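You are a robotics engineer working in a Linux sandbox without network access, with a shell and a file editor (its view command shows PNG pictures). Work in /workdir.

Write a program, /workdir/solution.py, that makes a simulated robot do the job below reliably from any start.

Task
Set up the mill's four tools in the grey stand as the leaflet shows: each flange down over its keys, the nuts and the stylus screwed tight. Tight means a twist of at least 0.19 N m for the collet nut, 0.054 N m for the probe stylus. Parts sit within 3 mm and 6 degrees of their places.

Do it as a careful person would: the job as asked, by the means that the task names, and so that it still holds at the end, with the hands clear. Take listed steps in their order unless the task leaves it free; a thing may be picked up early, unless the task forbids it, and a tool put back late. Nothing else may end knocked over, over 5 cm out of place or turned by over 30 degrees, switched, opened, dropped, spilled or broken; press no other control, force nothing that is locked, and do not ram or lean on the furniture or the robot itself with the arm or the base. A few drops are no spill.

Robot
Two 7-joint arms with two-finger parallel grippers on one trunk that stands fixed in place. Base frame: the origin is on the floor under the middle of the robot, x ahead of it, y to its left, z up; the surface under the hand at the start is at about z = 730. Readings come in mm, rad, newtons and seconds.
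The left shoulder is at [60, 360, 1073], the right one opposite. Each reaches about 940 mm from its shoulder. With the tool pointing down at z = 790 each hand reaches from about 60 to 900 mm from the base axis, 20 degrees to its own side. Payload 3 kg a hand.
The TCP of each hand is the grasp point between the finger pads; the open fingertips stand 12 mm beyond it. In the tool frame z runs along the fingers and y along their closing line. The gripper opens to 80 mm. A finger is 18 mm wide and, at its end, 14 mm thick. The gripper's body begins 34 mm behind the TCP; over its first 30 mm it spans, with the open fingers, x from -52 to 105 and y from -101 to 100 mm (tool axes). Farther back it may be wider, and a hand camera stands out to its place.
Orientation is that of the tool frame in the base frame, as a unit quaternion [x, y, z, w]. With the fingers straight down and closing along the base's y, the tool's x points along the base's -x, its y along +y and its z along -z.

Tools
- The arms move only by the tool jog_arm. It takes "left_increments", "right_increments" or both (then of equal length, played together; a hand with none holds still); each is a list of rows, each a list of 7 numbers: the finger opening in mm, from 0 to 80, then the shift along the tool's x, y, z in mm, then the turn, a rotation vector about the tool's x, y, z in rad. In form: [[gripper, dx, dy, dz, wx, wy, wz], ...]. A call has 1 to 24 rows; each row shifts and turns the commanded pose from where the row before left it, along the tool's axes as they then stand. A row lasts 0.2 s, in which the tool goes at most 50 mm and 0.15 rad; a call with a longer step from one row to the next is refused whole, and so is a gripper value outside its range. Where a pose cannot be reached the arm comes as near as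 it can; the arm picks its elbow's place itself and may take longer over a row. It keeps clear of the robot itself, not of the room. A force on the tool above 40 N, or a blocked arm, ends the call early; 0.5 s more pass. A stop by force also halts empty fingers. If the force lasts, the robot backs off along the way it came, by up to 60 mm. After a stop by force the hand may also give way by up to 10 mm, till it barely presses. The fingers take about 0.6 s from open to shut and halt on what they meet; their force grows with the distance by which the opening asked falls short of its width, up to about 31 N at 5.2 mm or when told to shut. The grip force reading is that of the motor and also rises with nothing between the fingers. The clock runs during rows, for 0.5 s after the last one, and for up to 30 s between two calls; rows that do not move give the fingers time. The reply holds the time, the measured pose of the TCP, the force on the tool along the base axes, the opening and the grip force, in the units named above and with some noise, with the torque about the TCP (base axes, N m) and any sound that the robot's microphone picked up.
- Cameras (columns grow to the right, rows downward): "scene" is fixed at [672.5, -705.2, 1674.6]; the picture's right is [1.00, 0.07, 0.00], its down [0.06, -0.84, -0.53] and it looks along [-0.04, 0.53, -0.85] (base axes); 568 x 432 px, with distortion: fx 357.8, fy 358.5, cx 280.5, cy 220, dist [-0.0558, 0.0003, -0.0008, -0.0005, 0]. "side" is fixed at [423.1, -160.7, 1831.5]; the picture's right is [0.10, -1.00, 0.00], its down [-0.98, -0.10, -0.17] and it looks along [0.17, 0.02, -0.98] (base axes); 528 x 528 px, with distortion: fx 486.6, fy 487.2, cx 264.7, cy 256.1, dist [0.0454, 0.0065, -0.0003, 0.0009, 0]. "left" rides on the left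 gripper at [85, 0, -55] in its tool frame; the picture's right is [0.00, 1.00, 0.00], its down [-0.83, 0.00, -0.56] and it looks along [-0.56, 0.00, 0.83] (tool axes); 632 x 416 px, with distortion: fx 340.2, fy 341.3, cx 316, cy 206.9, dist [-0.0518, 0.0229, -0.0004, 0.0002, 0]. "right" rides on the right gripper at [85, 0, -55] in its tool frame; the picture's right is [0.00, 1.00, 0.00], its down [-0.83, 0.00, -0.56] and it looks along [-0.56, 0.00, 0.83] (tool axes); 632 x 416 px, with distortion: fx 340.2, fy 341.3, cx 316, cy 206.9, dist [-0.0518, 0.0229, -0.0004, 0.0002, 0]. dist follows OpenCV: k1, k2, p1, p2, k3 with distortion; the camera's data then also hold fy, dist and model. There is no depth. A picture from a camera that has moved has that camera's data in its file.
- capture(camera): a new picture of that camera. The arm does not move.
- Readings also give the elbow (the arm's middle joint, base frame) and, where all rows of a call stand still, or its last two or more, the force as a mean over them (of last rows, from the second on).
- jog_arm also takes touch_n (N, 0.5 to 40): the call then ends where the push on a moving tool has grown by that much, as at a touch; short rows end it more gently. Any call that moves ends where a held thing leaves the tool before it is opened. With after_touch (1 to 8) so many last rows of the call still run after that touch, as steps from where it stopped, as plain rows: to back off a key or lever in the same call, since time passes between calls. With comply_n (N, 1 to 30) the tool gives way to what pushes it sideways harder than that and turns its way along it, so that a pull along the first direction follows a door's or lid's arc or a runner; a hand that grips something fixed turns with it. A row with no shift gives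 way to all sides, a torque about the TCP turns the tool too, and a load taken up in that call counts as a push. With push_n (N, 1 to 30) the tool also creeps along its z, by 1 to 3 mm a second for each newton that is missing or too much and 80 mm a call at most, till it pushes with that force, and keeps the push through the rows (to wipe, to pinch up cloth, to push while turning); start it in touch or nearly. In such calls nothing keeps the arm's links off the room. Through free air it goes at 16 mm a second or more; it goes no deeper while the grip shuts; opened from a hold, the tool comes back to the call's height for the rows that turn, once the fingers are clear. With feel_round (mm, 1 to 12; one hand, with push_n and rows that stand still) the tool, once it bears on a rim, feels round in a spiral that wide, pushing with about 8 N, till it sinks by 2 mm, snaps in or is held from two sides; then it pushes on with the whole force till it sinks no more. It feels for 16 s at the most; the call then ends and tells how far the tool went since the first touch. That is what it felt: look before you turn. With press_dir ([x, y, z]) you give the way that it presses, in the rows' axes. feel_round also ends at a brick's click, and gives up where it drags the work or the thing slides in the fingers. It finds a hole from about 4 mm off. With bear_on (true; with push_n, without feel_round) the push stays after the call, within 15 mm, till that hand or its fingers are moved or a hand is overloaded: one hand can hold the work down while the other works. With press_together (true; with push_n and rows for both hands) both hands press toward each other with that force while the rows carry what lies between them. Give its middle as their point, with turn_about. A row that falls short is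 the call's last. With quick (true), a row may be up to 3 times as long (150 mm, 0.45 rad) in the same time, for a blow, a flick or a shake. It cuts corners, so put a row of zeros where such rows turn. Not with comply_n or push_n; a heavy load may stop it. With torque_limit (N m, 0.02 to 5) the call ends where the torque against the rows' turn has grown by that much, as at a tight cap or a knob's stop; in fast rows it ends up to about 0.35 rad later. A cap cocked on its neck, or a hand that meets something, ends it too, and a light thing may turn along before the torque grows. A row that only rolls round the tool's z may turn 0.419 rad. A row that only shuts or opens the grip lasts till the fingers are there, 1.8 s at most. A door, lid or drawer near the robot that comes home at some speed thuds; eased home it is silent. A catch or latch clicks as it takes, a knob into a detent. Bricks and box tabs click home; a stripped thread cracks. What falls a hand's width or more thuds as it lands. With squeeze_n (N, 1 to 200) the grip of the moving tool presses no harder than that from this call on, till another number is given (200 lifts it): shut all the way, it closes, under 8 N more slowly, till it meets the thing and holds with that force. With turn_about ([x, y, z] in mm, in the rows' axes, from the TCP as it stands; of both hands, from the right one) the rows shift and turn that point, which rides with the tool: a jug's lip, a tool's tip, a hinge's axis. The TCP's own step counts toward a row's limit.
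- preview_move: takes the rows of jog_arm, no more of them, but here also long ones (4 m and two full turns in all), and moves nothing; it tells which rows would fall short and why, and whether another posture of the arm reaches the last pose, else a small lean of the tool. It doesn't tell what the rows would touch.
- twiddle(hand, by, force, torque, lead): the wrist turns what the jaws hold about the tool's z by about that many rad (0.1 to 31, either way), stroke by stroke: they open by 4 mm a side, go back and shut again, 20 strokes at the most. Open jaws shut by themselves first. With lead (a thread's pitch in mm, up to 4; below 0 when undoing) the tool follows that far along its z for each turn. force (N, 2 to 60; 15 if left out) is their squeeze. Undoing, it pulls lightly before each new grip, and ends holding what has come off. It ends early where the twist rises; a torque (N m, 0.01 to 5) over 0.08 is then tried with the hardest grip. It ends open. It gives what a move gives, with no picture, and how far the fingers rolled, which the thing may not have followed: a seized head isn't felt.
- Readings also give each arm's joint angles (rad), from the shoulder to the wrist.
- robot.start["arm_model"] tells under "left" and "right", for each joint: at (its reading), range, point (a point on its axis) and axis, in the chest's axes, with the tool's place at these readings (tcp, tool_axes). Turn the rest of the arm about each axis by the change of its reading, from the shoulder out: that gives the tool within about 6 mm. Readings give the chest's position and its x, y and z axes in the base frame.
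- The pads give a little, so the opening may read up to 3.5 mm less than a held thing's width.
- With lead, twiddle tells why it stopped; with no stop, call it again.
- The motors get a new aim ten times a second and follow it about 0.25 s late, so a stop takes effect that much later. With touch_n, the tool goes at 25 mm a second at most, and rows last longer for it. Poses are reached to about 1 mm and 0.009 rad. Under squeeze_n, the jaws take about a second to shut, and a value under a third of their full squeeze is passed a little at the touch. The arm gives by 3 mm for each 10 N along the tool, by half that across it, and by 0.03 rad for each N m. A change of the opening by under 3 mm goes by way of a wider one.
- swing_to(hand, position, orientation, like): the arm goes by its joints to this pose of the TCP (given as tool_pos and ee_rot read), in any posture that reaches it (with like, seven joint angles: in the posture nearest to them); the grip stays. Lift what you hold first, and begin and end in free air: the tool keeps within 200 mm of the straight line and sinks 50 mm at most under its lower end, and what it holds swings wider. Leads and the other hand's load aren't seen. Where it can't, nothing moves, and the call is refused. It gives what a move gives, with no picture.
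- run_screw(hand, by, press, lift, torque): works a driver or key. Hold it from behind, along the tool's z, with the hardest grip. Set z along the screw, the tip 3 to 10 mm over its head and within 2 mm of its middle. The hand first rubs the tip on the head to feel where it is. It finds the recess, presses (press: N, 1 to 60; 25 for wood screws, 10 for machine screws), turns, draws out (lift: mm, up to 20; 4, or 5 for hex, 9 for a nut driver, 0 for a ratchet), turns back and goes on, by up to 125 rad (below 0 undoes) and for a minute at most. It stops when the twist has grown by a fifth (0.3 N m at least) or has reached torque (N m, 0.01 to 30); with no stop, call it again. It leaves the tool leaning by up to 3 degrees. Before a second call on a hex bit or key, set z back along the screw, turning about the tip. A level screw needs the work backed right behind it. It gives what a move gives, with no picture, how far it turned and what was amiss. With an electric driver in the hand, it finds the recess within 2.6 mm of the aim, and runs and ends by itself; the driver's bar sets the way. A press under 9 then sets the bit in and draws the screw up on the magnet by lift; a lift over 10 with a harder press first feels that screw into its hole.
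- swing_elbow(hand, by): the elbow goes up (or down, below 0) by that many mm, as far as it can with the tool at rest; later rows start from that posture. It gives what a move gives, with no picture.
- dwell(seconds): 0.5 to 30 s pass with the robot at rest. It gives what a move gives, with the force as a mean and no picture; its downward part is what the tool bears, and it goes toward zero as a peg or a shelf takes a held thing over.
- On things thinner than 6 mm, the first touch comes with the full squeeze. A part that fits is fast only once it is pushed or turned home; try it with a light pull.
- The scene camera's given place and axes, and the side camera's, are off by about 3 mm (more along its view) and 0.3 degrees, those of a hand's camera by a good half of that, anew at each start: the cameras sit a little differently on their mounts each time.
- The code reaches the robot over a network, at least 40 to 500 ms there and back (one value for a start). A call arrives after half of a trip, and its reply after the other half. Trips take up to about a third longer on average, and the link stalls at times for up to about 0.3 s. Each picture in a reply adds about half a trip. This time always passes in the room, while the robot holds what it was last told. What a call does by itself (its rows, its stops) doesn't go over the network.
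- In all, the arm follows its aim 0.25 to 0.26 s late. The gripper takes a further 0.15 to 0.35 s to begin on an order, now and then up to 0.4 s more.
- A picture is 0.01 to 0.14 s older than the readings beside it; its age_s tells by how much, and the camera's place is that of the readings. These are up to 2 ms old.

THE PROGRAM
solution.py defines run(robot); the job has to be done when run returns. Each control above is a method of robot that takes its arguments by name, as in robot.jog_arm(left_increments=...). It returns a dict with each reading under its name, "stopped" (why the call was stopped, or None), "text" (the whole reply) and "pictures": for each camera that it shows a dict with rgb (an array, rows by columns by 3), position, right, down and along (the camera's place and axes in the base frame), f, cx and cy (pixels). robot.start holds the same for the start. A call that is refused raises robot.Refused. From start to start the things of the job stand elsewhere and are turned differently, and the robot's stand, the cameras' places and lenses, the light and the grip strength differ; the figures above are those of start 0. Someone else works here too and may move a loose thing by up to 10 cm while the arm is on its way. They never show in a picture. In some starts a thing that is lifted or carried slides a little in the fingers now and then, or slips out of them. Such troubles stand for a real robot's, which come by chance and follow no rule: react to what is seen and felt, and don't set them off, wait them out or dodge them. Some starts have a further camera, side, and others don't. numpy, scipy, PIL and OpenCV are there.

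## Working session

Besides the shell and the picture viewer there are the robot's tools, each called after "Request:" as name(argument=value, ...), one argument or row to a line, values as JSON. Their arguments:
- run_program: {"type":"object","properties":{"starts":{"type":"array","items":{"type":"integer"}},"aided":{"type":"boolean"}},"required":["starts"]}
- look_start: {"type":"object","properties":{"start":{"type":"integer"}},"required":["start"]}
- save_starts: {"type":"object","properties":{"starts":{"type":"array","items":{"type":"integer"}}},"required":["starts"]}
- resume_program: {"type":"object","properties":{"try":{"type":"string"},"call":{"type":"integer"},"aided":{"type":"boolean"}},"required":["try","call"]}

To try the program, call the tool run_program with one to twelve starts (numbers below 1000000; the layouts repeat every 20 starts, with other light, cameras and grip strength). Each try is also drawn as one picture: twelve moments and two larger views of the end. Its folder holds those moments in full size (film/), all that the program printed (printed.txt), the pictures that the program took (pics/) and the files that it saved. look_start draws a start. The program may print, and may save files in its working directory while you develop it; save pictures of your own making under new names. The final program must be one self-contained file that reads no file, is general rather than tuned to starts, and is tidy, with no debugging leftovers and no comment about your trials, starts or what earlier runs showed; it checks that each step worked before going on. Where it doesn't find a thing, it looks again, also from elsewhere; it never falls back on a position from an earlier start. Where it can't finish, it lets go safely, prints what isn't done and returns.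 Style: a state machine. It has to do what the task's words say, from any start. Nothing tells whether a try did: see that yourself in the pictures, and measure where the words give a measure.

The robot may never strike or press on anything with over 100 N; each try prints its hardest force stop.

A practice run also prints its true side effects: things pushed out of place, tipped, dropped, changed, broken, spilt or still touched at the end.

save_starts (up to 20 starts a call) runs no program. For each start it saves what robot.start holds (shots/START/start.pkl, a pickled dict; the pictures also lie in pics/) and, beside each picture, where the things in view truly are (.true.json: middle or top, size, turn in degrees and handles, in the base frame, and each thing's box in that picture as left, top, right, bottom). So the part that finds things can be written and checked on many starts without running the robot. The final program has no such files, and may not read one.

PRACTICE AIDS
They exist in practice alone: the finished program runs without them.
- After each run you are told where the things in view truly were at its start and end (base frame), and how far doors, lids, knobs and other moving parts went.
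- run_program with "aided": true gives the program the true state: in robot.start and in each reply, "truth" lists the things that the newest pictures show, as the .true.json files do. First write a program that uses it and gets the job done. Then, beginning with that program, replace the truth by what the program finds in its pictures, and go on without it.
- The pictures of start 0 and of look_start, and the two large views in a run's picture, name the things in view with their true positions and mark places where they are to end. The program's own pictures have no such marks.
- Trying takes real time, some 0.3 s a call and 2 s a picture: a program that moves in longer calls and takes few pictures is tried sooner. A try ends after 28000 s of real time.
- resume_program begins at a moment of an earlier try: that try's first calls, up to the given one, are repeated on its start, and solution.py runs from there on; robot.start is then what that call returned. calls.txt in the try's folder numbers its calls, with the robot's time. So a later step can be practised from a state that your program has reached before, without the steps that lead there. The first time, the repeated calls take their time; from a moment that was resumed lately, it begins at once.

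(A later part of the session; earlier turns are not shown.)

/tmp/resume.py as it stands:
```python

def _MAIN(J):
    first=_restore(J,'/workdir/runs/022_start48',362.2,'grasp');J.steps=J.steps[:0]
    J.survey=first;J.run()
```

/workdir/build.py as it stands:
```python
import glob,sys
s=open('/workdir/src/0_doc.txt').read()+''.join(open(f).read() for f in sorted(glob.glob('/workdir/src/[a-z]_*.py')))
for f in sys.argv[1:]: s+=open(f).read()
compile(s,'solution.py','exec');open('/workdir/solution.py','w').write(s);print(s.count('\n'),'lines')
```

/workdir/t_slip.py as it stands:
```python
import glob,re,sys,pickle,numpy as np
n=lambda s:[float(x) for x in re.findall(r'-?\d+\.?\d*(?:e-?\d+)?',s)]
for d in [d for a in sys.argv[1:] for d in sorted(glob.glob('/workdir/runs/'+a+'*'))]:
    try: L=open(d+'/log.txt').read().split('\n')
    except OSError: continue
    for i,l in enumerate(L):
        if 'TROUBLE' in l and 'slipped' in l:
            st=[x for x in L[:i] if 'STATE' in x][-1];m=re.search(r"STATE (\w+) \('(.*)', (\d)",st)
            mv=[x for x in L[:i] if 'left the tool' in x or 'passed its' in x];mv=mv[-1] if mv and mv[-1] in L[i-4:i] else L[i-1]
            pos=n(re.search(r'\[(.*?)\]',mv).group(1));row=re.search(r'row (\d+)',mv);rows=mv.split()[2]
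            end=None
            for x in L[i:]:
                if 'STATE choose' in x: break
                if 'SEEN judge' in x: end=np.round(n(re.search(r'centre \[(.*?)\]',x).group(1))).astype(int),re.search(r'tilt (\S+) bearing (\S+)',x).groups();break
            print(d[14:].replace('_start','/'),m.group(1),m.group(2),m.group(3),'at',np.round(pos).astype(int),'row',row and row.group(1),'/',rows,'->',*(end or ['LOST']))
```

Request:
run_program(
  starts=[74,75,76,77,78,79,80,81,82,83,84,85],
)

```text
start 74: the program ran to its end; ended at 1222 s after 707 calls; force stops 0; side effects: none; picture: runs/026_start74/film.png
truly, at the start (base frame, mm): collet chuck middle [559.0, 173.0, 808.0], turned -65.0 degrees; large collet middle [547.0, -512.0, 763.0], turned -90.0 degrees; end mill middle [667.0, -446.0, 771.0], turned -90.0 degrees; collet chuck middle [559.0, 91.0, 808.0], turned -125.0 degrees; medium collet middle [547.0, -570.0, 763.0], turned -90.0 degrees; chamfer mill middle [667.0, -490.0, 769.0], turned -90.0 degrees; collet chuck middle [641.0, 91.0, 808.0], turned -30.0 degrees; small collet middle [547.0, -454.0, 763.0], turned -90.0 degrees; twist drill middle [667.0, -534.0, 774.0], turned -90.0 degrees; touch probe middle [641.0, 173.0, 818.0], turned -75.0 degrees; collet nut middle [613.0, -446.0, 766.0], turned -78.0 degrees; collet nut middle [613.0, -509.0, 766.0], turned -87.0 degrees; collet nut middle [598.0, -583.0, 766.0], turned -88.0 degrees; probe stylus middle [667.0, -578.0, 771.0], turned -90.0 degrees; setting block middle [730.0, 418.0, 748.0], turned 0.0 degrees; toe strap middle [581.0, 433.0, 737.0], turned 3.0 degrees
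truly, at the end (base frame, mm): collet chuck middle [670.0, -231.0, 808.0], turned -91.0 degrees; large collet middle [670.0, -67.0, 878.0], turned -110.0 degrees; end mill middle [670.0, -67.0, 897.0], turned -123.0 degrees; collet chuck middle [670.0, -149.0, 808.0], turned -91.0 degrees; medium collet middle [670.0, -149.0, 878.0], turned -104.0 degrees; chamfer mill middle [670.0, -149.0, 895.0], turned 161.0 degrees; collet chuck middle [670.0, -67.0, 808.0], turned -91.0 degrees; small collet middle [670.0, -231.0, 878.0], turned -112.0 degrees; twist drill middle [670.0, -231.0, 900.0], turned -112.0 degrees; touch probe middle [670.0, -314.0, 818.0], turned -91.0 degrees; collet nut middle [670.0, -67.0, 884.0], turned -77.0 degrees; collet nut middle [670.0, -149.0, 885.0], turned 38.0 degrees; collet nut middle [670.0, -231.0, 884.0], turned -119.0 degrees; probe stylus middle [670.0, -314.0, 919.0], turned -90.0 degrees; leaflet middle [944.0, -213.0, 863.0], turned -80.0 degrees; toe strap middle [581.0, 505.0, 737.0], turned -2.0 degrees
clock 1222.0 calls 707 pictures 66

start 75: the program ran to its end; ended at 1127 s after 628 calls; force stops 0; side effects: none; picture: runs/026_start75/film.png
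truly, at the start (base frame, mm): collet chuck middle [559.0, 173.0, 808.0], turned -65.0 degrees; large collet middle [547.0, -512.0, 763.0], turned -90.0 degrees; end mill middle [667.0, -446.0, 771.0], turned -90.0 degrees; collet chuck middle [559.0, 91.0, 808.0], turned -125.0 degrees; medium collet middle [547.0, -570.0, 763.0], turned -90.0 degrees; chamfer mill middle [667.0, -490.0, 769.0], turned -90.0 degrees; collet chuck middle [641.0, 91.0, 808.0], turned -30.0 degrees; small collet middle [547.0, -454.0, 763.0], turned -90.0 degrees; twist drill middle [667.0, -534.0, 774.0], turned -90.0 degrees; touch probe middle [641.0, 173.0, 818.0], turned -75.0 degrees; collet nut middle [611.0, -439.0, 766.0], turned -86.0 degrees; collet nut middle [621.0, -515.0, 766.0], turned -95.0 degrees; collet nut middle [601.0, -576.0, 766.0], turned -96.0 degrees; probe stylus middle [667.0, -578.0, 771.0], turned -90.0 degrees; toe strap middle [581.0, 433.0, 737.0], turned 3.0 degrees; setting block middle [730.0, 418.0, 748.0], turned 0.0 degrees
truly, at the end (base frame, mm): collet chuck middle [670.0, -231.0, 808.0], turned -91.0 degrees; large collet middle [670.0, -67.0, 878.0], turned -111.0 degrees; end mill middle [670.0, -67.0, 897.0], turned -123.0 degrees; collet chuck middle [670.0, -149.0, 808.0], turned -91.0 degrees; medium collet middle [670.0, -149.0, 878.0], turned -108.0 degrees; chamfer mill middle [670.0, -149.0, 895.0], turned -119.0 degrees; collet chuck middle [670.0, -67.0, 808.0], turned -91.0 degrees; small collet middle [670.0, -231.0, 878.0], turned -118.0 degrees; twist drill middle [670.0, -231.0, 900.0], turned -116.0 degrees; touch probe middle [670.0, -313.0, 818.0], turned -91.0 degrees; collet nut middle [670.0, -67.0, 884.0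], turned -64.0 degrees; collet nut middle [670.0, -149.0, 885.0], turned 28.0 degrees; collet nut middle [670.0, -231.0, 884.0], turned -116.0 degrees; probe stylus middle [670.0, -313.0, 919.0], turned -90.0 degrees; toe strap middle [581.0, 505.0, 737.0], turned -2.0 degrees; toe strap middle [581.0, 433.0, 737.0], turned 3.0 degrees
clock 1127.4 calls 628 pictures 66

start 76: the program ran to its end; ended at 1131 s after 643 calls; force stops 0; side effects: none; picture: runs/026_start76/film.png
truly, at the start (base frame, mm): collet chuck middle [559.0, 173.0, 808.0], turned -65.0 degrees; large collet middle [547.0, -512.0, 763.0], turned -90.0 degrees; end mill middle [667.0, -446.0, 771.0], turned -90.0 degrees; collet chuck middle [559.0, 91.0, 808.0], turned -125.0 degrees; medium collet middle [547.0, -570.0, 763.0], turned -90.0 degrees; chamfer mill middle [667.0, -490.0, 769.0], turned -90.0 degrees; collet chuck middle [641.0, 91.0, 808.0], turned -30.0 degrees; small collet middle [547.0, -454.0, 763.0], turned -90.0 degrees; twist drill middle [667.0, -534.0, 774.0], turned -90.0 degrees; touch probe middle [641.0, 173.0, 818.0], turned -75.0 degrees; collet nut middle [607.0, -448.0, 766.0], turned -90.0 degrees; collet nut middle [607.0, -512.0, 766.0], turned -90.0 degrees; collet nut middle [602.0, -584.0, 766.0], turned -88.0 degrees; probe stylus middle [667.0, -578.0, 771.0], turned -90.0 degrees; toe strap middle [581.0, 433.0, 737.0], turned 3.0 degrees
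truly, at the end (base frame, mm): collet chuck middle [670.0, -231.0, 808.0], turned -91.0 degrees; large collet middle [670.0, -67.0, 878.0], turned -113.0 degrees; end mill middle [670.0, -67.0, 897.0], turned -122.0 degrees; collet chuck middle [670.0, -149.0, 808.0], turned -91.0 degrees; medium collet middle [670.0, -148.0, 878.0], turned -108.0 degrees; chamfer mill middle [670.0, -148.0, 895.0], turned 155.0 degrees; collet chuck middle [670.0, -67.0, 808.0], turned -91.0 degrees; small collet middle [670.0, -231.0, 878.0], turned -117.0 degrees; twist drill middle [669.0, -231.0, 900.0], turned -114.0 degrees; touch probe middle [670.0, -313.0, 818.0], turned -91.0 degrees; collet nut middle [670.0, -67.0, 885.0], turned -85.0 degrees; collet nut middle [670.0, -149.0, 885.0], turned 34.0 degrees; collet nut middle [670.0, -231.0, 884.0], turned -117.0 degrees; probe stylus middle [670.0, -313.0, 919.0], turned -90.0 degrees; toe strap middle [581.0, 505.0, 737.0], turned -2.0 degrees; toe strap middle [581.0, 433.0, 737.0], turned 3.0 degrees
clock 1131.3 calls 643 pictures 68

start 77: the program ran to its end; ended at 1123 s after 640 calls; force stops 0; side effects: none; picture: runs/026_start77/film.png
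truly, at the start (base frame, mm): collet chuck middle [559.0, 173.0, 808.0], turned -65.0 degrees; large collet middle [547.0, -512.0, 763.0], turned -90.0 degrees; end mill middle [667.0, -446.0, 771.0], turned -90.0 degrees; collet chuck middle [559.0, 91.0, 808.0], turned -125.0 degrees; medium collet middle [547.0, -570.0, 763.0], turned -90.0 degrees; chamfer mill middle [667.0, -490.0, 769.0], turned -90.0 degrees; collet chuck middle [641.0, 91.0, 808.0], turned -30.0 degrees; small collet middle [547.0, -454.0, 763.0], turned -90.0 degrees; twist drill middle [667.0, -534.0, 774.0], turned -90.0 degrees; touch probe middle [641.0, 173.0, 818.0], turned -75.0 degrees; collet nut middle [605.0, -453.0, 766.0], turned -88.0 degrees; collet nut middle [612.0, -512.0, 766.0], turned -90.0 degrees; collet nut middle [614.0, -580.0, 766.0], turned -102.0 degrees; probe stylus middle [667.0, -578.0, 771.0], turned -90.0 degrees; setting block middle [730.0, 418.0, 748.0], turned 0.0 degrees; toe strap middle [581.0, 433.0, 737.0], turned 3.0 degrees
truly, at the end (base frame, mm): collet chuck middle [670.0, -231.0, 808.0], turned -91.0 degrees; large collet middle [670.0, -67.0, 878.0], turned -110.0 degrees; end mill middle [670.0, -67.0, 897.0], turned -122.0 degrees; collet chuck middle [670.0, -148.0, 808.0], turned -91.0 degrees; medium collet middle [670.0, -148.0, 878.0], turned -108.0 degrees; chamfer mill middle [670.0, -148.0, 895.0], turned -167.0 degrees; collet chuck middle [670.0, -67.0, 808.0], turned -91.0 degrees; small collet middle [670.0, -230.0, 878.0], turned -116.0 degrees; twist drill middle [670.0, -230.0, 900.0], turned -114.0 degrees; touch probe middle [670.0, -313.0, 818.0], turned -91.0 degrees; collet nut middle [670.0, -67.0, 884.0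], turned -96.0 degrees; collet nut middle [670.0, -148.0, 884.0], turned 18.0 degrees; collet nut middle [670.0, -231.0, 884.0], turned 141.0 degrees; probe stylus middle [670.0, -313.0, 919.0], turned -106.0 degrees; leaflet middle [887.0, -76.0, 863.0], turned -110.0 degrees; toe strap middle [581.0, 505.0, 737.0], turned -2.0 degrees
clock 1123.3 calls 640 pictures 66

start 78: the program ran to its end; ended at 1119 s after 625 calls; force stops 0; side effects: none; picture: runs/026_start78/film.png
truly, at the start (base frame, mm): collet chuck middle [559.0, 173.0, 808.0], turned -65.0 degrees; large collet middle [547.0, -512.0, 763.0], turned -90.0 degrees; end mill middle [667.0, -446.0, 771.0], turned -90.0 degrees; collet chuck middle [559.0, 91.0, 808.0], turned -125.0 degrees; medium collet middle [547.0, -570.0, 763.0], turned -90.0 degrees; chamfer mill middle [667.0, -490.0, 769.0], turned -90.0 degrees; collet chuck middle [641.0, 91.0, 808.0], turned -30.0 degrees; small collet middle [547.0, -454.0, 763.0], turned -90.0 degrees; twist drill middle [667.0, -534.0, 774.0], turned -90.0 degrees; touch probe middle [641.0, 173.0, 818.0], turned -75.0 degrees; collet nut middle [597.0, -440.0, 766.0], turned -92.0 degrees; collet nut middle [618.0, -499.0, 766.0], turned -86.0 degrees; collet nut middle [610.0, -573.0, 766.0], turned -82.0 degrees; probe stylus middle [667.0, -578.0, 771.0], turned -90.0 degrees; setting block middle [730.0, 418.0, 748.0], turned 0.0 degrees; toe strap middle [581.0, 433.0, 737.0], turned 3.0 degrees
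truly, at the end (base frame, mm): collet chuck middle [670.0, -230.0, 808.0], turned -91.0 degrees; large collet middle [670.0, -66.0, 878.0], turned -115.0 degrees; end mill middle [670.0, -66.0, 897.0], turned -126.0 degrees; collet chuck middle [670.0, -148.0, 808.0], turned -90.0 degrees; medium collet middle [670.0, -148.0, 878.0], turned -106.0 degrees; chamfer mill middle [670.0, -148.0, 895.0], turned -116.0 degrees; collet chuck middle [670.0, -67.0, 808.0], turned -91.0 degrees; small collet middle [670.0, -230.0, 878.0], turned -115.0 degrees; twist drill middle [670.0, -230.0, 900.0], turned -115.0 degrees; touch probe middle [670.0, -313.0, 818.0], turned -91.0 degrees; collet nut middle [670.0, -67.0, 885.0], turned -105.0 degrees; collet nut middle [670.0, -148.0, 885.0], turned 40.0 degrees; collet nut middle [670.0, -230.0, 884.0], turned -99.0 degrees; probe stylus middle [670.0, -313.0, 919.0], turned -90.0 degrees; toe strap middle [581.0, 505.0, 737.0], turned -2.0 degrees; toe strap middle [581.0, 433.0, 737.0], turned 3.0 degrees
clock 1119.4 calls 625 pictures 66

start 79: the program ran to its end; ended at 1324 s after 647 calls; force stops 0; side effects: none; picture: runs/026_start79/film.png
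truly, at the start (base frame, mm): collet chuck middle [559.0, 173.0, 808.0], turned -65.0 degrees; large collet middle [547.0, -512.0, 763.0], turned -90.0 degrees; end mill middle [667.0, -446.0, 771.0], turned -90.0 degrees; collet chuck middle [559.0, 91.0, 808.0], turned -125.0 degrees; medium collet middle [547.0, -570.0, 763.0], turned -90.0 degrees; chamfer mill middle [667.0, -490.0, 769.0], turned -90.0 degrees; collet chuck middle [641.0, 91.0, 808.0], turned -30.0 degrees; small collet middle [547.0, -454.0, 763.0], turned -90.0 degrees; twist drill middle [667.0, -534.0, 774.0], turned -90.0 degrees; touch probe middle [641.0, 173.0, 818.0], turned -75.0 degrees; collet nut middle [611.0, -450.0, 766.0], turned -94.0 degrees; collet nut middle [622.0, -517.0, 766.0], turned -85.0 degrees; collet nut middle [598.0, -583.0, 766.0], turned -93.0 degrees; probe stylus middle [667.0, -578.0, 771.0], turned -90.0 degrees; toe strap middle [581.0, 433.0, 737.0], turned 3.0 degrees
truly, at the end (base frame, mm): collet chuck middle [670.0, -231.0, 808.0], turned -91.0 degrees; large collet middle [670.0, -68.0, 878.0], turned -111.0 degrees; end mill middle [670.0, -68.0, 897.0], turned -122.0 degrees; collet chuck middle [670.0, -148.0, 808.0], turned -90.0 degrees; medium collet middle [670.0, -148.0, 878.0], turned -107.0 degrees; chamfer mill middle [670.0, -148.0, 895.0], turned -116.0 degrees; collet chuck middle [670.0, -67.0, 808.0], turned -91.0 degrees; small collet middle [670.0, -231.0, 878.0], turned -115.0 degrees; twist drill middle [670.0, -231.0, 900.0], turned -114.0 degrees; touch probe middle [670.0, -313.0, 818.0], turned -90.0 degrees; collet nut middle [670.0, -67.0, 884.0], turned -94.0 degrees; collet nut middle [670.0, -148.0, 885.0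], turned 36.0 degrees; collet nut middle [670.0, -231.0, 884.0], turned -123.0 degrees; probe stylus middle [670.0, -313.0, 919.0], turned -105.0 degrees; toe strap middle [581.0, 505.0, 737.0], turned -2.0 degrees; toe strap middle [581.0, 433.0, 737.0], turned 3.0 degrees
clock 1323.9 calls 647 pictures 69

start 80: the program ran to its end; ended at 1325 s after 658 calls; force stops 0; side effects: none; picture: runs/026_start80/film.png
truly, at the start (base frame, mm): collet chuck middle [559.0, 173.0, 808.0], turned -65.0 degrees; large collet middle [547.0, -512.0, 763.0], turned -90.0 degrees; end mill middle [667.0, -446.0, 771.0], turned -90.0 degrees; collet chuck middle [559.0, 91.0, 808.0], turned -125.0 degrees; medium collet middle [547.0, -570.0, 763.0], turned -90.0 degrees; chamfer mill middle [667.0, -490.0, 769.0], turned -90.0 degrees; collet chuck middle [641.0, 91.0, 808.0], turned -30.0 degrees; small collet middle [547.0, -454.0, 763.0], turned -90.0 degrees; twist drill middle [667.0, -534.0, 774.0], turned -90.0 degrees; touch probe middle [641.0, 173.0, 818.0], turned -75.0 degrees; collet nut middle [602.0, -449.0, 766.0], turned -93.0 degrees; collet nut middle [596.0, -516.0, 766.0], turned -90.0 degrees; collet nut middle [607.0, -576.0, 766.0], turned -90.0 degrees; probe stylus middle [667.0, -578.0, 771.0], turned -90.0 degrees; toe strap middle [581.0, 433.0, 737.0], turned 3.0 degrees
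truly, at the end (base frame, mm): collet chuck middle [670.0, -231.0, 808.0], turned -91.0 degrees; large collet middle [670.0, -68.0, 878.0], turned -111.0 degrees; end mill middle [670.0, -68.0, 897.0], turned -121.0 degrees; collet chuck middle [670.0, -149.0, 808.0], turned -91.0 degrees; medium collet middle [670.0, -149.0, 878.0], turned -122.0 degrees; chamfer mill middle [670.0, -149.0, 895.0], turned -117.0 degrees; collet chuck middle [670.0, -68.0, 808.0], turned -91.0 degrees; small collet middle [670.0, -231.0, 878.0], turned -114.0 degrees; twist drill middle [670.0, -231.0, 900.0], turned -115.0 degrees; touch probe middle [670.0, -313.0, 818.0], turned -89.0 degrees; collet nut middle [670.0, -68.0, 885.0], turned -79.0 degrees; collet nut middle [670.0, -149.0, 885.0], turned 4.0 degrees; collet nut middle [670.0, -231.0, 884.0], turned -115.0 degrees; probe stylus middle [670.0, -313.0, 919.0], turned -72.0 degrees; toe strap middle [581.0, 505.0, 737.0], turned -2.0 degrees; toe strap middle [581.0, 433.0, 737.0], turned 3.0 degrees
Trouble in carry (green collet): it slipped out of the fingers
clock 1325.2 calls 658 pictures 74

start 81: the program ran to its end; ended at 1187 s after 644 calls; force stops 0; side effects: none; picture: runs/026_start81/film.png
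truly, at the start (base frame, mm): collet chuck middle [559.0, 173.0, 808.0], turned -65.0 degrees; large collet middle [547.0, -512.0, 763.0], turned -90.0 degrees; end mill middle [667.0, -446.0, 771.0], turned -90.0 degrees; collet chuck middle [559.0, 91.0, 808.0], turned -125.0 degrees; medium collet middle [547.0, -570.0, 763.0], turned -90.0 degrees; chamfer mill middle [667.0, -490.0, 769.0], turned -90.0 degrees; collet chuck middle [641.0, 91.0, 808.0], turned -30.0 degrees; small collet middle [547.0, -454.0, 763.0], turned -90.0 degrees; twist drill middle [667.0, -534.0, 774.0], turned -90.0 degrees; touch probe middle [641.0, 173.0, 818.0], turned -75.0 degrees; collet nut middle [596.0, -454.0, 766.0], turned -90.0 degrees; collet nut middle [607.0, -512.0, 766.0], turned -90.0 degrees; collet nut middle [622.0, -581.0, 766.0], turned -86.0 degrees; probe stylus middle [667.0, -578.0, 771.0], turned -90.0 degrees; toe strap middle [581.0, 433.0, 737.0], turned 3.0 degrees; setting block middle [730.0, 418.0, 748.0], turned 0.0 degrees
truly, at the end (base frame, mm): collet chuck middle [670.0, -231.0, 808.0], turned -91.0 degrees; large collet middle [670.0, -67.0, 878.0], turned -116.0 degrees; end mill middle [669.0, -66.0, 897.0], turned -146.0 degrees; collet chuck middle [670.0, -148.0, 808.0], turned -90.0 degrees; medium collet middle [670.0, -148.0, 878.0], turned -103.0 degrees; chamfer mill middle [670.0, -148.0, 895.0], turned -114.0 degrees; collet chuck middle [670.0, -67.0, 808.0], turned -91.0 degrees; small collet middle [670.0, -231.0, 878.0], turned -111.0 degrees; twist drill middle [670.0, -231.0, 900.0], turned -116.0 degrees; touch probe middle [670.0, -314.0, 818.0], turned -90.0 degrees; collet nut middle [670.0, -67.0, 884.0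], turned -97.0 degrees; collet nut middle [670.0, -148.0, 885.0], turned 12.0 degrees; collet nut middle [670.0, -231.0, 885.0], turned 152.0 degrees; probe stylus middle [670.0, -314.0, 919.0], turned -89.0 degrees; toe strap middle [581.0, 505.0, 737.0], turned -2.0 degrees; toe strap middle [581.0, 433.0, 737.0], turned 3.0 degrees
clock 1186.6 calls 644 pictures 68

start 82: the program ran to its end; ended at 1452 s after 712 calls; force stops 0; side effects: none; picture: runs/026_start82/film.png
truly, at the start (base frame, mm): collet chuck middle [559.0, 173.0, 808.0], turned -65.0 degrees; large collet middle [547.0, -512.0, 763.0], turned -90.0 degrees; end mill middle [667.0, -446.0, 771.0], turned -90.0 degrees; collet chuck middle [559.0, 91.0, 808.0], turned -125.0 degrees; medium collet middle [547.0, -570.0, 763.0], turned -90.0 degrees; chamfer mill middle [667.0, -490.0, 769.0], turned -90.0 degrees; collet chuck middle [641.0, 91.0, 808.0], turned -30.0 degrees; small collet middle [547.0, -454.0, 763.0], turned -90.0 degrees; twist drill middle [667.0, -534.0, 774.0], turned -90.0 degrees; touch probe middle [641.0, 173.0, 818.0], turned -75.0 degrees; collet nut middle [617.0, -449.0, 766.0], turned -92.0 degrees; collet nut middle [618.0, -512.0, 766.0], turned -84.0 degrees; collet nut middle [616.0, -582.0, 766.0], turned -94.0 degrees; probe stylus middle [667.0, -578.0, 771.0], turned -90.0 degrees; setting block middle [730.0, 418.0, 748.0], turned 0.0 degrees; toe strap middle [581.0, 433.0, 737.0], turned 3.0 degrees
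truly, at the end (base frame, mm): collet chuck middle [670.0, -231.0, 808.0], turned -91.0 degrees; large collet middle [670.0, -66.0, 878.0], turned -108.0 degrees; end mill middle [670.0, -66.0, 897.0], turned -121.0 degrees; collet chuck middle [670.0, -149.0, 808.0], turned -91.0 degrees; medium collet middle [670.0, -149.0, 878.0], turned -104.0 degrees; chamfer mill middle [670.0, -148.0, 895.0], turned -115.0 degrees; collet chuck middle [670.0, -66.0, 808.0], turned -91.0 degrees; small collet middle [670.0, -232.0, 878.0], turned -113.0 degrees; twist drill middle [670.0, -232.0, 900.0], turned -114.0 degrees; touch probe middle [670.0, -313.0, 818.0], turned -91.0 degrees; collet nut middle [670.0, -66.0, 885.0], turned -88.0 degrees; collet nut middle [670.0, -149.0, 885.0], turned 17.0 degrees; collet nut middle [670.0, -231.0, 885.0], turned -4.0 degrees; probe stylus middle [670.0, -313.0, 919.0], turned -90.0 degrees; leaflet middle [944.0, -162.0, 863.0], turned -93.0 degrees; toe strap middle [581.0, 505.0, 737.0], turned -2.0 degrees
Trouble in carry (nut): it slipped out of the fingers
Trouble in carry (nut): it slipped out of the fingers
clock 1452.0 calls 712 pictures 84

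start 83: the program ran to its end; ended at 1169 s after 649 calls; force stops 0; side effects: none; picture: runs/026_start83/film.png
truly, at the start (base frame, mm): collet chuck middle [559.0, 173.0, 808.0], turned -65.0 degrees; large collet middle [547.0, -512.0, 763.0], turned -90.0 degrees; end mill middle [667.0, -446.0, 771.0], turned -90.0 degrees; collet chuck middle [559.0, 91.0, 808.0], turned -125.0 degrees; medium collet middle [547.0, -570.0, 763.0], turned -90.0 degrees; chamfer mill middle [667.0, -490.0, 769.0], turned -90.0 degrees; collet chuck middle [641.0, 91.0, 808.0], turned -30.0 degrees; small collet middle [547.0, -454.0, 763.0], turned -90.0 degrees; twist drill middle [667.0, -534.0, 774.0], turned -90.0 degrees; touch probe middle [641.0, 173.0, 818.0], turned -75.0 degrees; collet nut middle [604.0, -443.0, 766.0], turned -92.0 degrees; collet nut middle [616.0, -509.0, 766.0], turned -88.0 degrees; collet nut middle [610.0, -569.0, 766.0], turned -93.0 degrees; probe stylus middle [667.0, -578.0, 771.0], turned -90.0 degrees; toe strap middle [581.0, 433.0, 737.0], turned 3.0 degrees; leaflet middle [934.0, -97.0, 863.0], turned -81.0 degrees
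truly, at the end (base frame, mm): collet chuck middle [670.0, -231.0, 808.0], turned -91.0 degrees; large collet middle [670.0, -67.0, 878.0], turned -114.0 degrees; end mill middle [670.0, -67.0, 897.0], turned -125.0 degrees; collet chuck middle [670.0, -148.0, 808.0], turned -90.0 degrees; medium collet middle [670.0, -148.0, 878.0], turned -107.0 degrees; chamfer mill middle [670.0, -148.0, 895.0], turned -117.0 degrees; collet chuck middle [670.0, -67.0, 808.0], turned -91.0 degrees; small collet middle [670.0, -231.0, 878.0], turned -115.0 degrees; twist drill middle [670.0, -231.0, 900.0], turned -115.0 degrees; touch probe middle [670.0, -313.0, 818.0], turned -91.0 degrees; collet nut middle [670.0, -67.0, 885.0], turned -86.0 degrees; collet nut middle [670.0, -148.0, 885.0], turned 19.0 degrees; collet nut middle [670.0, -231.0, 884.0], turned -109.0 degrees; probe stylus middle [670.0, -313.0, 919.0], turned -90.0 degrees; toe strap middle [581.0, 505.0, 737.0], turned -2.0 degrees; toe strap middle [581.0, 433.0, 737.0], turned 3.0 degrees
clock 1169.0 calls 649 pictures 65

start 84: the program ran to its end; ended at 1569 s after 830 calls; force stops 0; side effects: none; picture: runs/026_start84/film.png
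truly, at the start (base frame, mm): collet chuck middle [559.0, 173.0, 808.0], turned -65.0 degrees; large collet middle [547.0, -512.0, 763.0], turned -90.0 degrees; end mill middle [667.0, -446.0, 771.0], turned -90.0 degrees; collet chuck middle [559.0, 91.0, 808.0], turned -125.0 degrees; medium collet middle [547.0, -570.0, 763.0], turned -90.0 degrees; chamfer mill middle [667.0, -490.0, 769.0], turned -90.0 degrees; collet chuck middle [641.0, 91.0, 808.0], turned -30.0 degrees; small collet middle [547.0, -454.0, 763.0], turned -90.0 degrees; twist drill middle [667.0, -534.0, 774.0], turned -90.0 degrees; touch probe middle [641.0, 173.0, 818.0], turned -75.0 degrees; collet nut middle [607.0, -448.0, 766.0], turned -90.0 degrees; collet nut middle [607.0, -512.0, 766.0], turned -90.0 degrees; collet nut middle [600.0, -570.0, 766.0], turned -91.0 degrees; probe stylus middle [667.0, -578.0, 771.0], turned -90.0 degrees; toe strap middle [581.0, 433.0, 737.0], turned 3.0 degrees; toe strap middle [581.0, 505.0, 737.0], turned -2.0 degrees
truly, at the end (base frame, mm): collet chuck middle [670.0, -231.0, 808.0], turned -91.0 degrees; large collet middle [670.0, -67.0, 878.0], turned -127.0 degrees; end mill middle [670.0, -67.0, 897.0], turned -119.0 degrees; collet chuck middle [670.0, -148.0, 808.0], turned -90.0 degrees; medium collet middle [670.0, -148.0, 878.0], turned -106.0 degrees; chamfer mill middle [670.0, -148.0, 895.0], turned -55.0 degrees; collet chuck middle [670.0, -67.0, 808.0], turned -91.0 degrees; small collet middle [670.0, -231.0, 878.0], turned -115.0 degrees; twist drill middle [670.0, -231.0, 900.0], turned -114.0 degrees; touch probe middle [670.0, -313.0, 818.0], turned -91.0 degrees; collet nut middle [670.0, -67.0, 885.0], turned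 -41.0 degrees; collet nut middle [642.0, -218.0, 742.0], turned -71.0 degrees; collet nut middle [670.0, -231.0, 884.0], turned -112.0 degrees; probe stylus middle [670.0, -313.0, 919.0], turned -91.0 degrees; toe strap middle [581.0, 505.0, 737.0], turned -2.0 degrees; toe strap middle [581.0, 433.0, 737.0], turned 3.0 degrees
Trouble in carry (red collet): it slipped out of the fingers
Trouble in carry (chamfer mill): it slipped out of the fingers
Trouble in carry (nut): it slipped out of the fingers
Trouble in carry (nut): it slipped out of the fingers
Trouble in grasp (nut): there is no room to grip it
Not done: the nut of pocket 2
clock 1568.6 calls 830 pictures 165

start 85: the program ran to its end; ended at 1110 s after 638 calls; force stops 0; side effects: none; picture: runs/026_start85/film.png
truly, at the start (base frame, mm): collet chuck middle [559.0, 173.0, 808.0], turned -65.0 degrees; large collet middle [547.0, -512.0, 763.0], turned -90.0 degrees; end mill middle [667.0, -446.0, 771.0], turned -90.0 degrees; collet chuck middle [559.0, 91.0, 808.0], turned -125.0 degrees; medium collet middle [547.0, -570.0, 763.0], turned -90.0 degrees; chamfer mill middle [667.0, -490.0, 769.0], turned -90.0 degrees; collet chuck middle [641.0, 91.0, 808.0], turned -30.0 degrees; small collet middle [547.0, -454.0, 763.0], turned -90.0 degrees; twist drill middle [667.0, -534.0, 774.0], turned -90.0 degrees; touch probe middle [641.0, 173.0, 818.0], turned -75.0 degrees; collet nut middle [611.0, -448.0, 766.0], turned -90.0 degrees; collet nut middle [613.0, -515.0, 766.0], turned -87.0 degrees; collet nut middle [607.0, -576.0, 766.0], turned -90.0 degrees; probe stylus middle [667.0, -578.0, 771.0], turned -90.0 degrees; toe strap middle [581.0, 433.0,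 737.0], turned 3.0 degrees
truly, at the end (base frame, mm): collet chuck middle [670.0, -231.0, 808.0], turned -91.0 degrees; large collet middle [670.0, -68.0, 878.0], turned -123.0 degrees; end mill middle [669.0, -68.0, 897.0], turned -132.0 degrees; collet chuck middle [670.0, -149.0, 808.0], turned -91.0 degrees; medium collet middle [670.0, -149.0, 878.0], turned -121.0 degrees; chamfer mill middle [670.0, -149.0, 895.0], turned -125.0 degrees; collet chuck middle [670.0, -67.0, 808.0], turned -91.0 degrees; small collet middle [670.0, -231.0, 878.0], turned -115.0 degrees; twist drill middle [670.0, -231.0, 900.0], turned -115.0 degrees; touch probe middle [670.0, -313.0, 818.0], turned -91.0 degrees; collet nut middle [670.0, -67.0, 885.0], turned -83.0 degrees; collet nut middle [670.0, -149.0, 884.0], turned 11.0 degrees; collet nut middle [670.0, -231.0, 884.0], turned -115.0 degrees; probe stylus middle [670.0, -313.0, 919.0], turned -110.0 degrees; toe strap middle [581.0, 505.0, 737.0], turned -2.0 degrees; toe strap middle [581.0, 433.0, 737.0], turned 3.0 degrees
clock 1109.8 calls 638 pictures 67
```

```bash
cd /workdir && python story.py 026_ && python t_slip.py 026 && ls runs/026_start84 runs/026_start84/film
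```

```text
== runs/026_start74 clock 1219.7
== runs/026_start75 clock 1125.2
== runs/026_start76 clock 1129.2
== runs/026_start77 clock 1121.2
== runs/026_start78 clock 1117.2
== runs/026_start79 clock 1320.7
== runs/026_start80 clock 1322.2
  314.1 ('green collet', 1) !!it slipped out of the fingers@333.5 search [530,-170,747](no truth) G(20,0) [670,-149,877](no truth)
== runs/026_start81 clock 1184.1
== runs/026_start82 clock 1449.0
  708.7 ('nut', 1) !!it slipped out of the fingers@727.3 search [533,-211,742](no truth) G(20,0) screw [670,-149,886](no truth)
  950.9 ('nut', 2) !!it slipped out of the fingers@973.7 miss search [572,-232,742](no truth) G(152,-35) screw [670,-231,886](no truth)
== runs/026_start83 clock 1166.5
== runs/026_start84 clock 1566.3
  244.4 ('red collet', 0) !!it slipped out of the fingers@261.2 search [534,-157,747](no truth) G(20,0) [670,-66,878](no truth)
  463.9 ('chamfer mill', 1) !!it slipped out of the fingers@480.9 search [672,-494,760] t89 b-116(no truth) lay(68,5) [515,-230,736] t90 b179(no truth) G(179,-50) [670,-148,895](no truth)
  632.9 ('nut', 0) !!it slipped out of the fingers@648.2 search miss [568,-472,766](no truth) G(0,0) screw [670,-66,885](no truth)
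  821.9 ('nut', 1) !!it slipped out of the fingers@840.7 search miss miss miss [644,-218,742](no truth) !!there is no room to grip it@916.2 miss search miss miss miss miss miss search miss miss miss miss miss search miss miss miss miss miss search miss miss miss miss miss search **GIVE UP**
== runs/026_start85 clock 1107.7
026/80 carry green collet 1 at [ 531 -149  780] row 4 / 4 -> [ 530 -170  747] ('0.0', '0')
026/82 carry nut 1 at [ 532 -150  770] row 24 / 24 -> [ 533 -211  742] ('0.0', '0')
026/82 carry nut 2 at [ 638 -231  974] row 10 / 10 -> [ 572 -232  742] ('0.0', '0')
026/84 carry red collet 0 at [536 -76 802] row 6 / 6 -> [ 534 -157  747] ('0.0', '0')
026/84 carry chamfer mill 1 at [ 576 -479  850] row 9 / 24 -> [ 672 -494  760] ('89.2', '-116')
026/84 carry nut 0 at [ 532 -383  783] row 11 / 24 -> [ 568 -472  766] ('0.0', '0')
026/84 carry nut 1 at [ 612 -148  946] row 14 / 20 -> [ 644 -218  742] ('0.0', '0')
runs/026_start84:
calls.pkl
calls.txt
film
film.png
log.json
log.txt
pics
printed.txt
snaps.pkl
solution.py

runs/026_start84/film:
00_0s.png
01_54s.png
02_109s.png
03_155s.png
04_224s.png
05_372s.png
06_523s.png
07_810s.png
08_947s.png
09_1115s.png
10_1375s.png
11_1569s.png
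```

View /workdir/runs/026_start84/film.png

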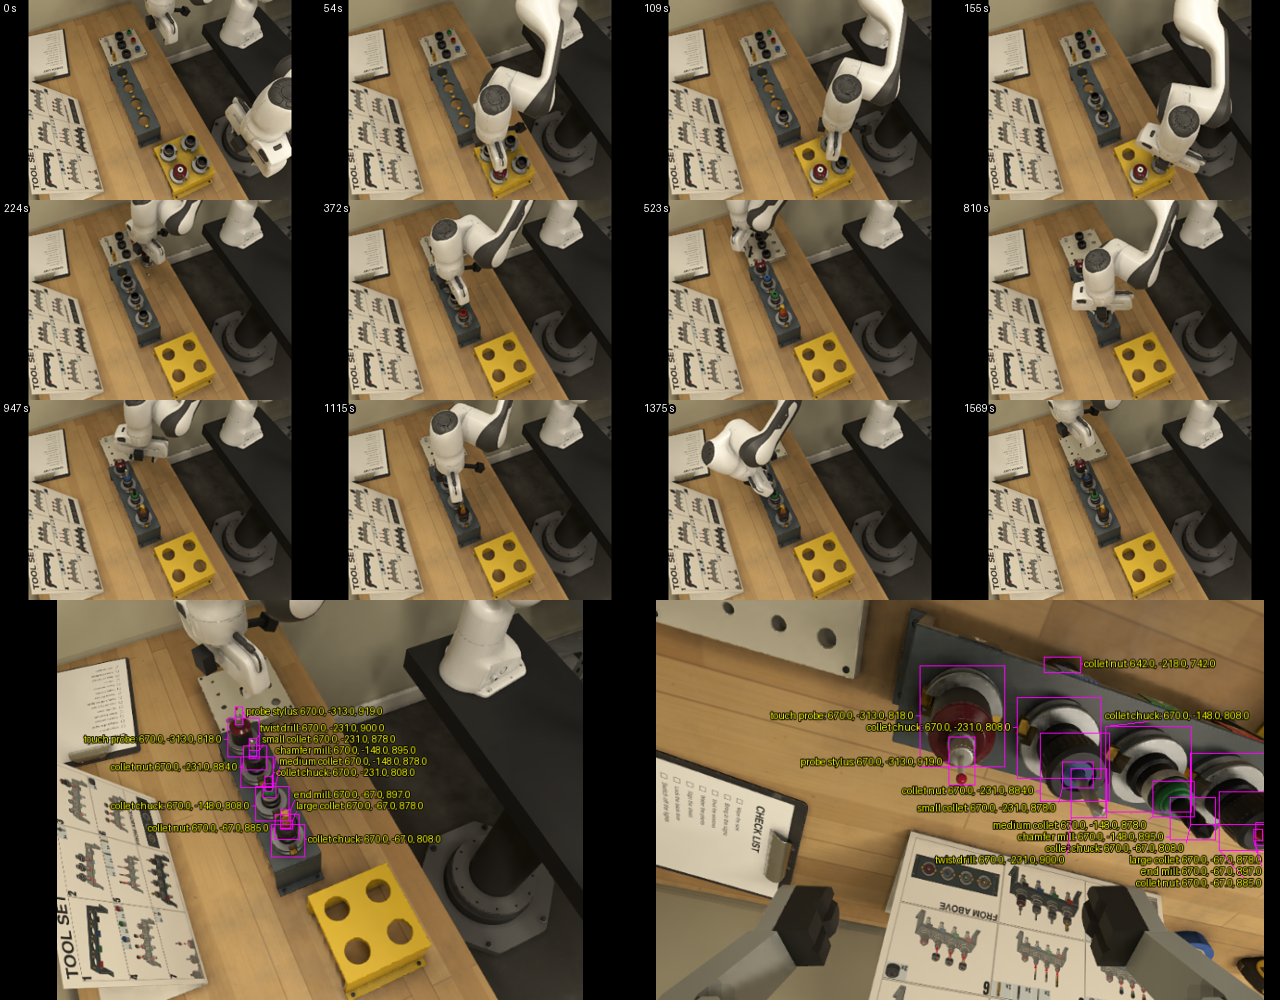

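```bash
cd /workdir && cat mock.py | head -80; cat res.sh; cat exp/inject.py; ls exp; grep -n "STATE" runs/026_start84/log.txt | sed -n '/84[0-9]\./,/93[0-9]\./p' | head -20
```

```text
"""kinematic mock: shakes out logic errors, no pictures"""
import sys,time
from lab import *
def world(W):
    W.stand.frame=Frame(np.array([670,-189.8,824.]),frame_along(UP,heading(-90)));W.rack.frame=Frame(np.array([600,132,824.]),frame_along(UP,heading(90)));W.tray.frame=Frame(np.array([604,-512,754.]),frame_along(UP,heading(90)))
    xy=[(559,91),(559,173),(641,91),(641,173),(547,-512),(547,-570),(547,-454),(667,-446),(667,-490),(667,-534),(602,-449),(607,-512),(612,-576),(667,-578)]
    for p,q,s in zip(W.parts,xy,[55,115,150,105]+[None]*10):
        p.foot=np.r_[q,W.home(p.kind).frame.place[2]-p.kind.sink];p.floor=p.kind.sink-1;p.slot=s
class Mock:
    class Refused(Exception): pass
    def __init__(s,verbose=False):
        s.f=Frame(np.array([500,-247,1039.]),Pose(0,0,0).axes);s.op=80;s.clock=0;s.job=None;s.n=0;s.turn=0;s.v=verbose;s.start=s.reply()
    def reply(s,stop=None):
        r=dict(stopped=stop,text=stop or '',clock=s.clock)
        for h in('left','right'): r.update({h+'_tool_pos':s.f.place.copy(),h+'_ee_rot':Rotation.from_matrix(s.f.axes.T).as_quat(),h+'_opening':s.op,h+'_force':[0,0,0],h+'_ft_torque':[0,0,0.5*(s.turn>1500)]})
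        return r
    def jog_arm(s,right_increments,**k):
        J=s.job;s.n+=1;s.clock+=0.7;assert 1<=len(right_increments)<=24
        for r in right_increments:
            r=np.array(r,float);assert np.linalg.norm(r[1:4])<=50 and (np.linalg.norm(r[4:])<=0.15 or (not r[1:6].any() and abs(r[6])<=0.419)),r
            s.op=r[0] or (J.part.kind.width if sys._getframe(2).f_code.co_name=='take' and sys._getframe(3).f_code.co_name=='screw' else (J.grip.width or J.part.kind.width) if s.op>(J.grip.width or J.part.kind.width) else s.op)
            a=np.array(k.get('turn_about',[0,0,0]));A=turned(r[4:]).T@s.f.axes
            s.f=Frame(to_base(s.f,r[1:4]+a)-a@A,A);s.clock+=max(0.2,np.linalg.norm(r[1:4])/25*('touch_n' in k))
            if 'torque_limit' in k:
                s.turn+=math.degrees(np.linalg.norm(r[4:]))
                if s.turn>1500: return s.reply('torque grew')
            if 'touch_n' in k and J.hold and s.state=='insert':
                d=824+J.part.kind.touch-to_base(s.f,J.hold.foot)[2]
                if d>0: s.f=Frame(s.f.place+d*UP,s.f.axes);s.turn=0;return s.reply('as much as was asked')
        if s.v: print('     ',len(right_increments),s.f.place,k.keys())
        return s.reply()
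    def swing_to(s,**k): s.f=Frame(np.array(k["position"]),Pose(0,0,0).axes);return s.reply()
    def dwell(s,seconds): s.clock+=seconds;return s.reply()
    def preview_move(s,right_increments): assert len(right_increments)<=24;return s.reply()
def make(verbose=False):
    M=Mock(verbose);J=Job(M);M.job=J;world(J.world);J.arm.look=lambda c:None;J.check_hold=lambda *a:None
    def close_look(p,v):
        return Sighting(1,p.foot,p.axis,p.floor)
    J.world.close_look=close_look;globals()['slot_bearing']=lambda f,v:55;import lab;lab.slot_bearing=lambda f,v:55
    return M,J
def go(M,J,show=True):
    st=J.choose
    while st:
        M.state=st.__name__;t=time.time();st=st()
        if show and M.state in('grasp','screw','set_down'): print('%5.0f %3d'%(M.clock,M.n),M.state,J.part.kind.name,J.grip.pose,J.grip.opening,J.landing,'%.1fs'%(time.time()-t),J.plan_strokes(J.part.kind.width+11)[0].pitch if M.state=='screw' else '',J.plan_strokes(J.part.kind.width+11)[1:] if M.state=='screw' else '')
if __name__=='__main__':
    M,J=make();t=time.time();go(M,J);print(M.clock,M.n,time.time()-t)
#!/bin/bash
# res.sh run clock state [more_steps] [extra.py] : builds a solution that resumes there
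cat > /tmp/resume.py <<EOT

def _MAIN(J):
    first=_restore(J,'/workdir/runs/$1',$2,'$3');J.steps=J.steps[:${4:-0}]
    J.park=first;J.run()
EOT
python build.py debug.py $5 /tmp/resume.py
grep "STATE $3" runs/$1/log.txt | grep "^ *$2 "

# ======== injected drops
import random as _random
_INJ=dict(phase=None,at=None,done=set(),p=lambda J:0.3 if J.part.kind in HOLDERS else 0.45)
_play0=Arm.play
def _arm(name):
    f=getattr(Job,name)
    @functools.wraps(f)
    def g(s):
        key=(s.part.kind.name,s.part.pocket)
        if name=='lift' and key not in _INJ['done']:
            _INJ['done'].add(key)
            _INJ['phase']=_random.choice(['lift']+['carry']*7+['insert']*2) if _random.random()<_INJ['p'](s) else None
        _INJ['armed']=_INJ['phase']==name
        if _INJ['armed']: _INJ['phase']=None
        return f(s)
    setattr(Job,name,g)
for _n in('lift','carry','insert'): _arm(_n)
def _play(s,poses,*a,**k):
    if _INJ.pop('armed',False) and len(poses)>2:
        i=_random.randrange(len(poses)-1);_log('  INJECT %d/%d'%(i,len(poses)),poses[min(i+1,len(poses)-1)].place)
        rows=rows_through(s.aim,poses[:i+3],0.0);op=min(80,s.opening+9)
        for r in rows[i:]: r[0]=op
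        for j in range(0,len(rows),24): s.jog(rows[j:j+24])
        s.aim=poses[:i+3][-1];s.yaw=s.aim.yaw;s.grip=op;s.holding=False
        raise Dropped('injected')
    return _play0(s,poses,*a,**k)
Arm.play=_play
def _MAIN(J):
    _random.seed(int(J.robot.start['right_tool_pos'][0]*10+J.robot.start['left_tool_pos'][1]*1000)+_SEED);J.run()
_SEED=0
a1.py
b2.py
b3.py
base.py
e1.py
e11.py
e2.py
e3.py
e4.py
e5.py
e6.py
e7.py
e8.py
e9.py
inject.py
m1.py
p1.py
659: 840.7 #464 STATE carry ('nut', 1) att 1
665: 851.4 #468 STATE recover ('nut', 1) att 1
670: 858.3 #472 STATE search ('nut', 1) att 2
684: 873.6 #482 STATE follow_lead ('nut', 1) att 5
685: 873.6 #482 STATE locate ('nut', 1) att 5
691: 893.9 #486 STATE follow_lead ('nut', 1) att 5.5
692: 893.9 #486 STATE locate ('nut', 1) att 5.5
698: 901.6 #490 STATE follow_lead ('nut', 1) att 6.0
699: 901.6 #490 STATE locate ('nut', 1) att 6.0
705: 908.5 #494 STATE follow_lead ('nut', 1) att 6.5
706: 908.5 #494 STATE locate ('nut', 1) att 6.5
712: 916.2 #498 STATE judge ('nut', 1) att 6.5
713: 916.2 #498 STATE grasp ('nut', 1) att 7.5
715: 916.2 #498 STATE recover ('nut', 1) att 7.5
720: 951.8 #502 STATE locate ('nut', 1) att 8.5
726: 956.7 #506 STATE search ('nut', 1) att 9.0
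740: 974.3 #516 STATE follow_lead ('nut', 1) att 12.0
741: 974.3 #516 STATE locate ('nut', 1) att 12.0
747: 993.4 #520 STATE follow_lead ('nut', 1) att 12.5
748: 993.4 #520 STATE locate ('nut', 1) att 12.5
```

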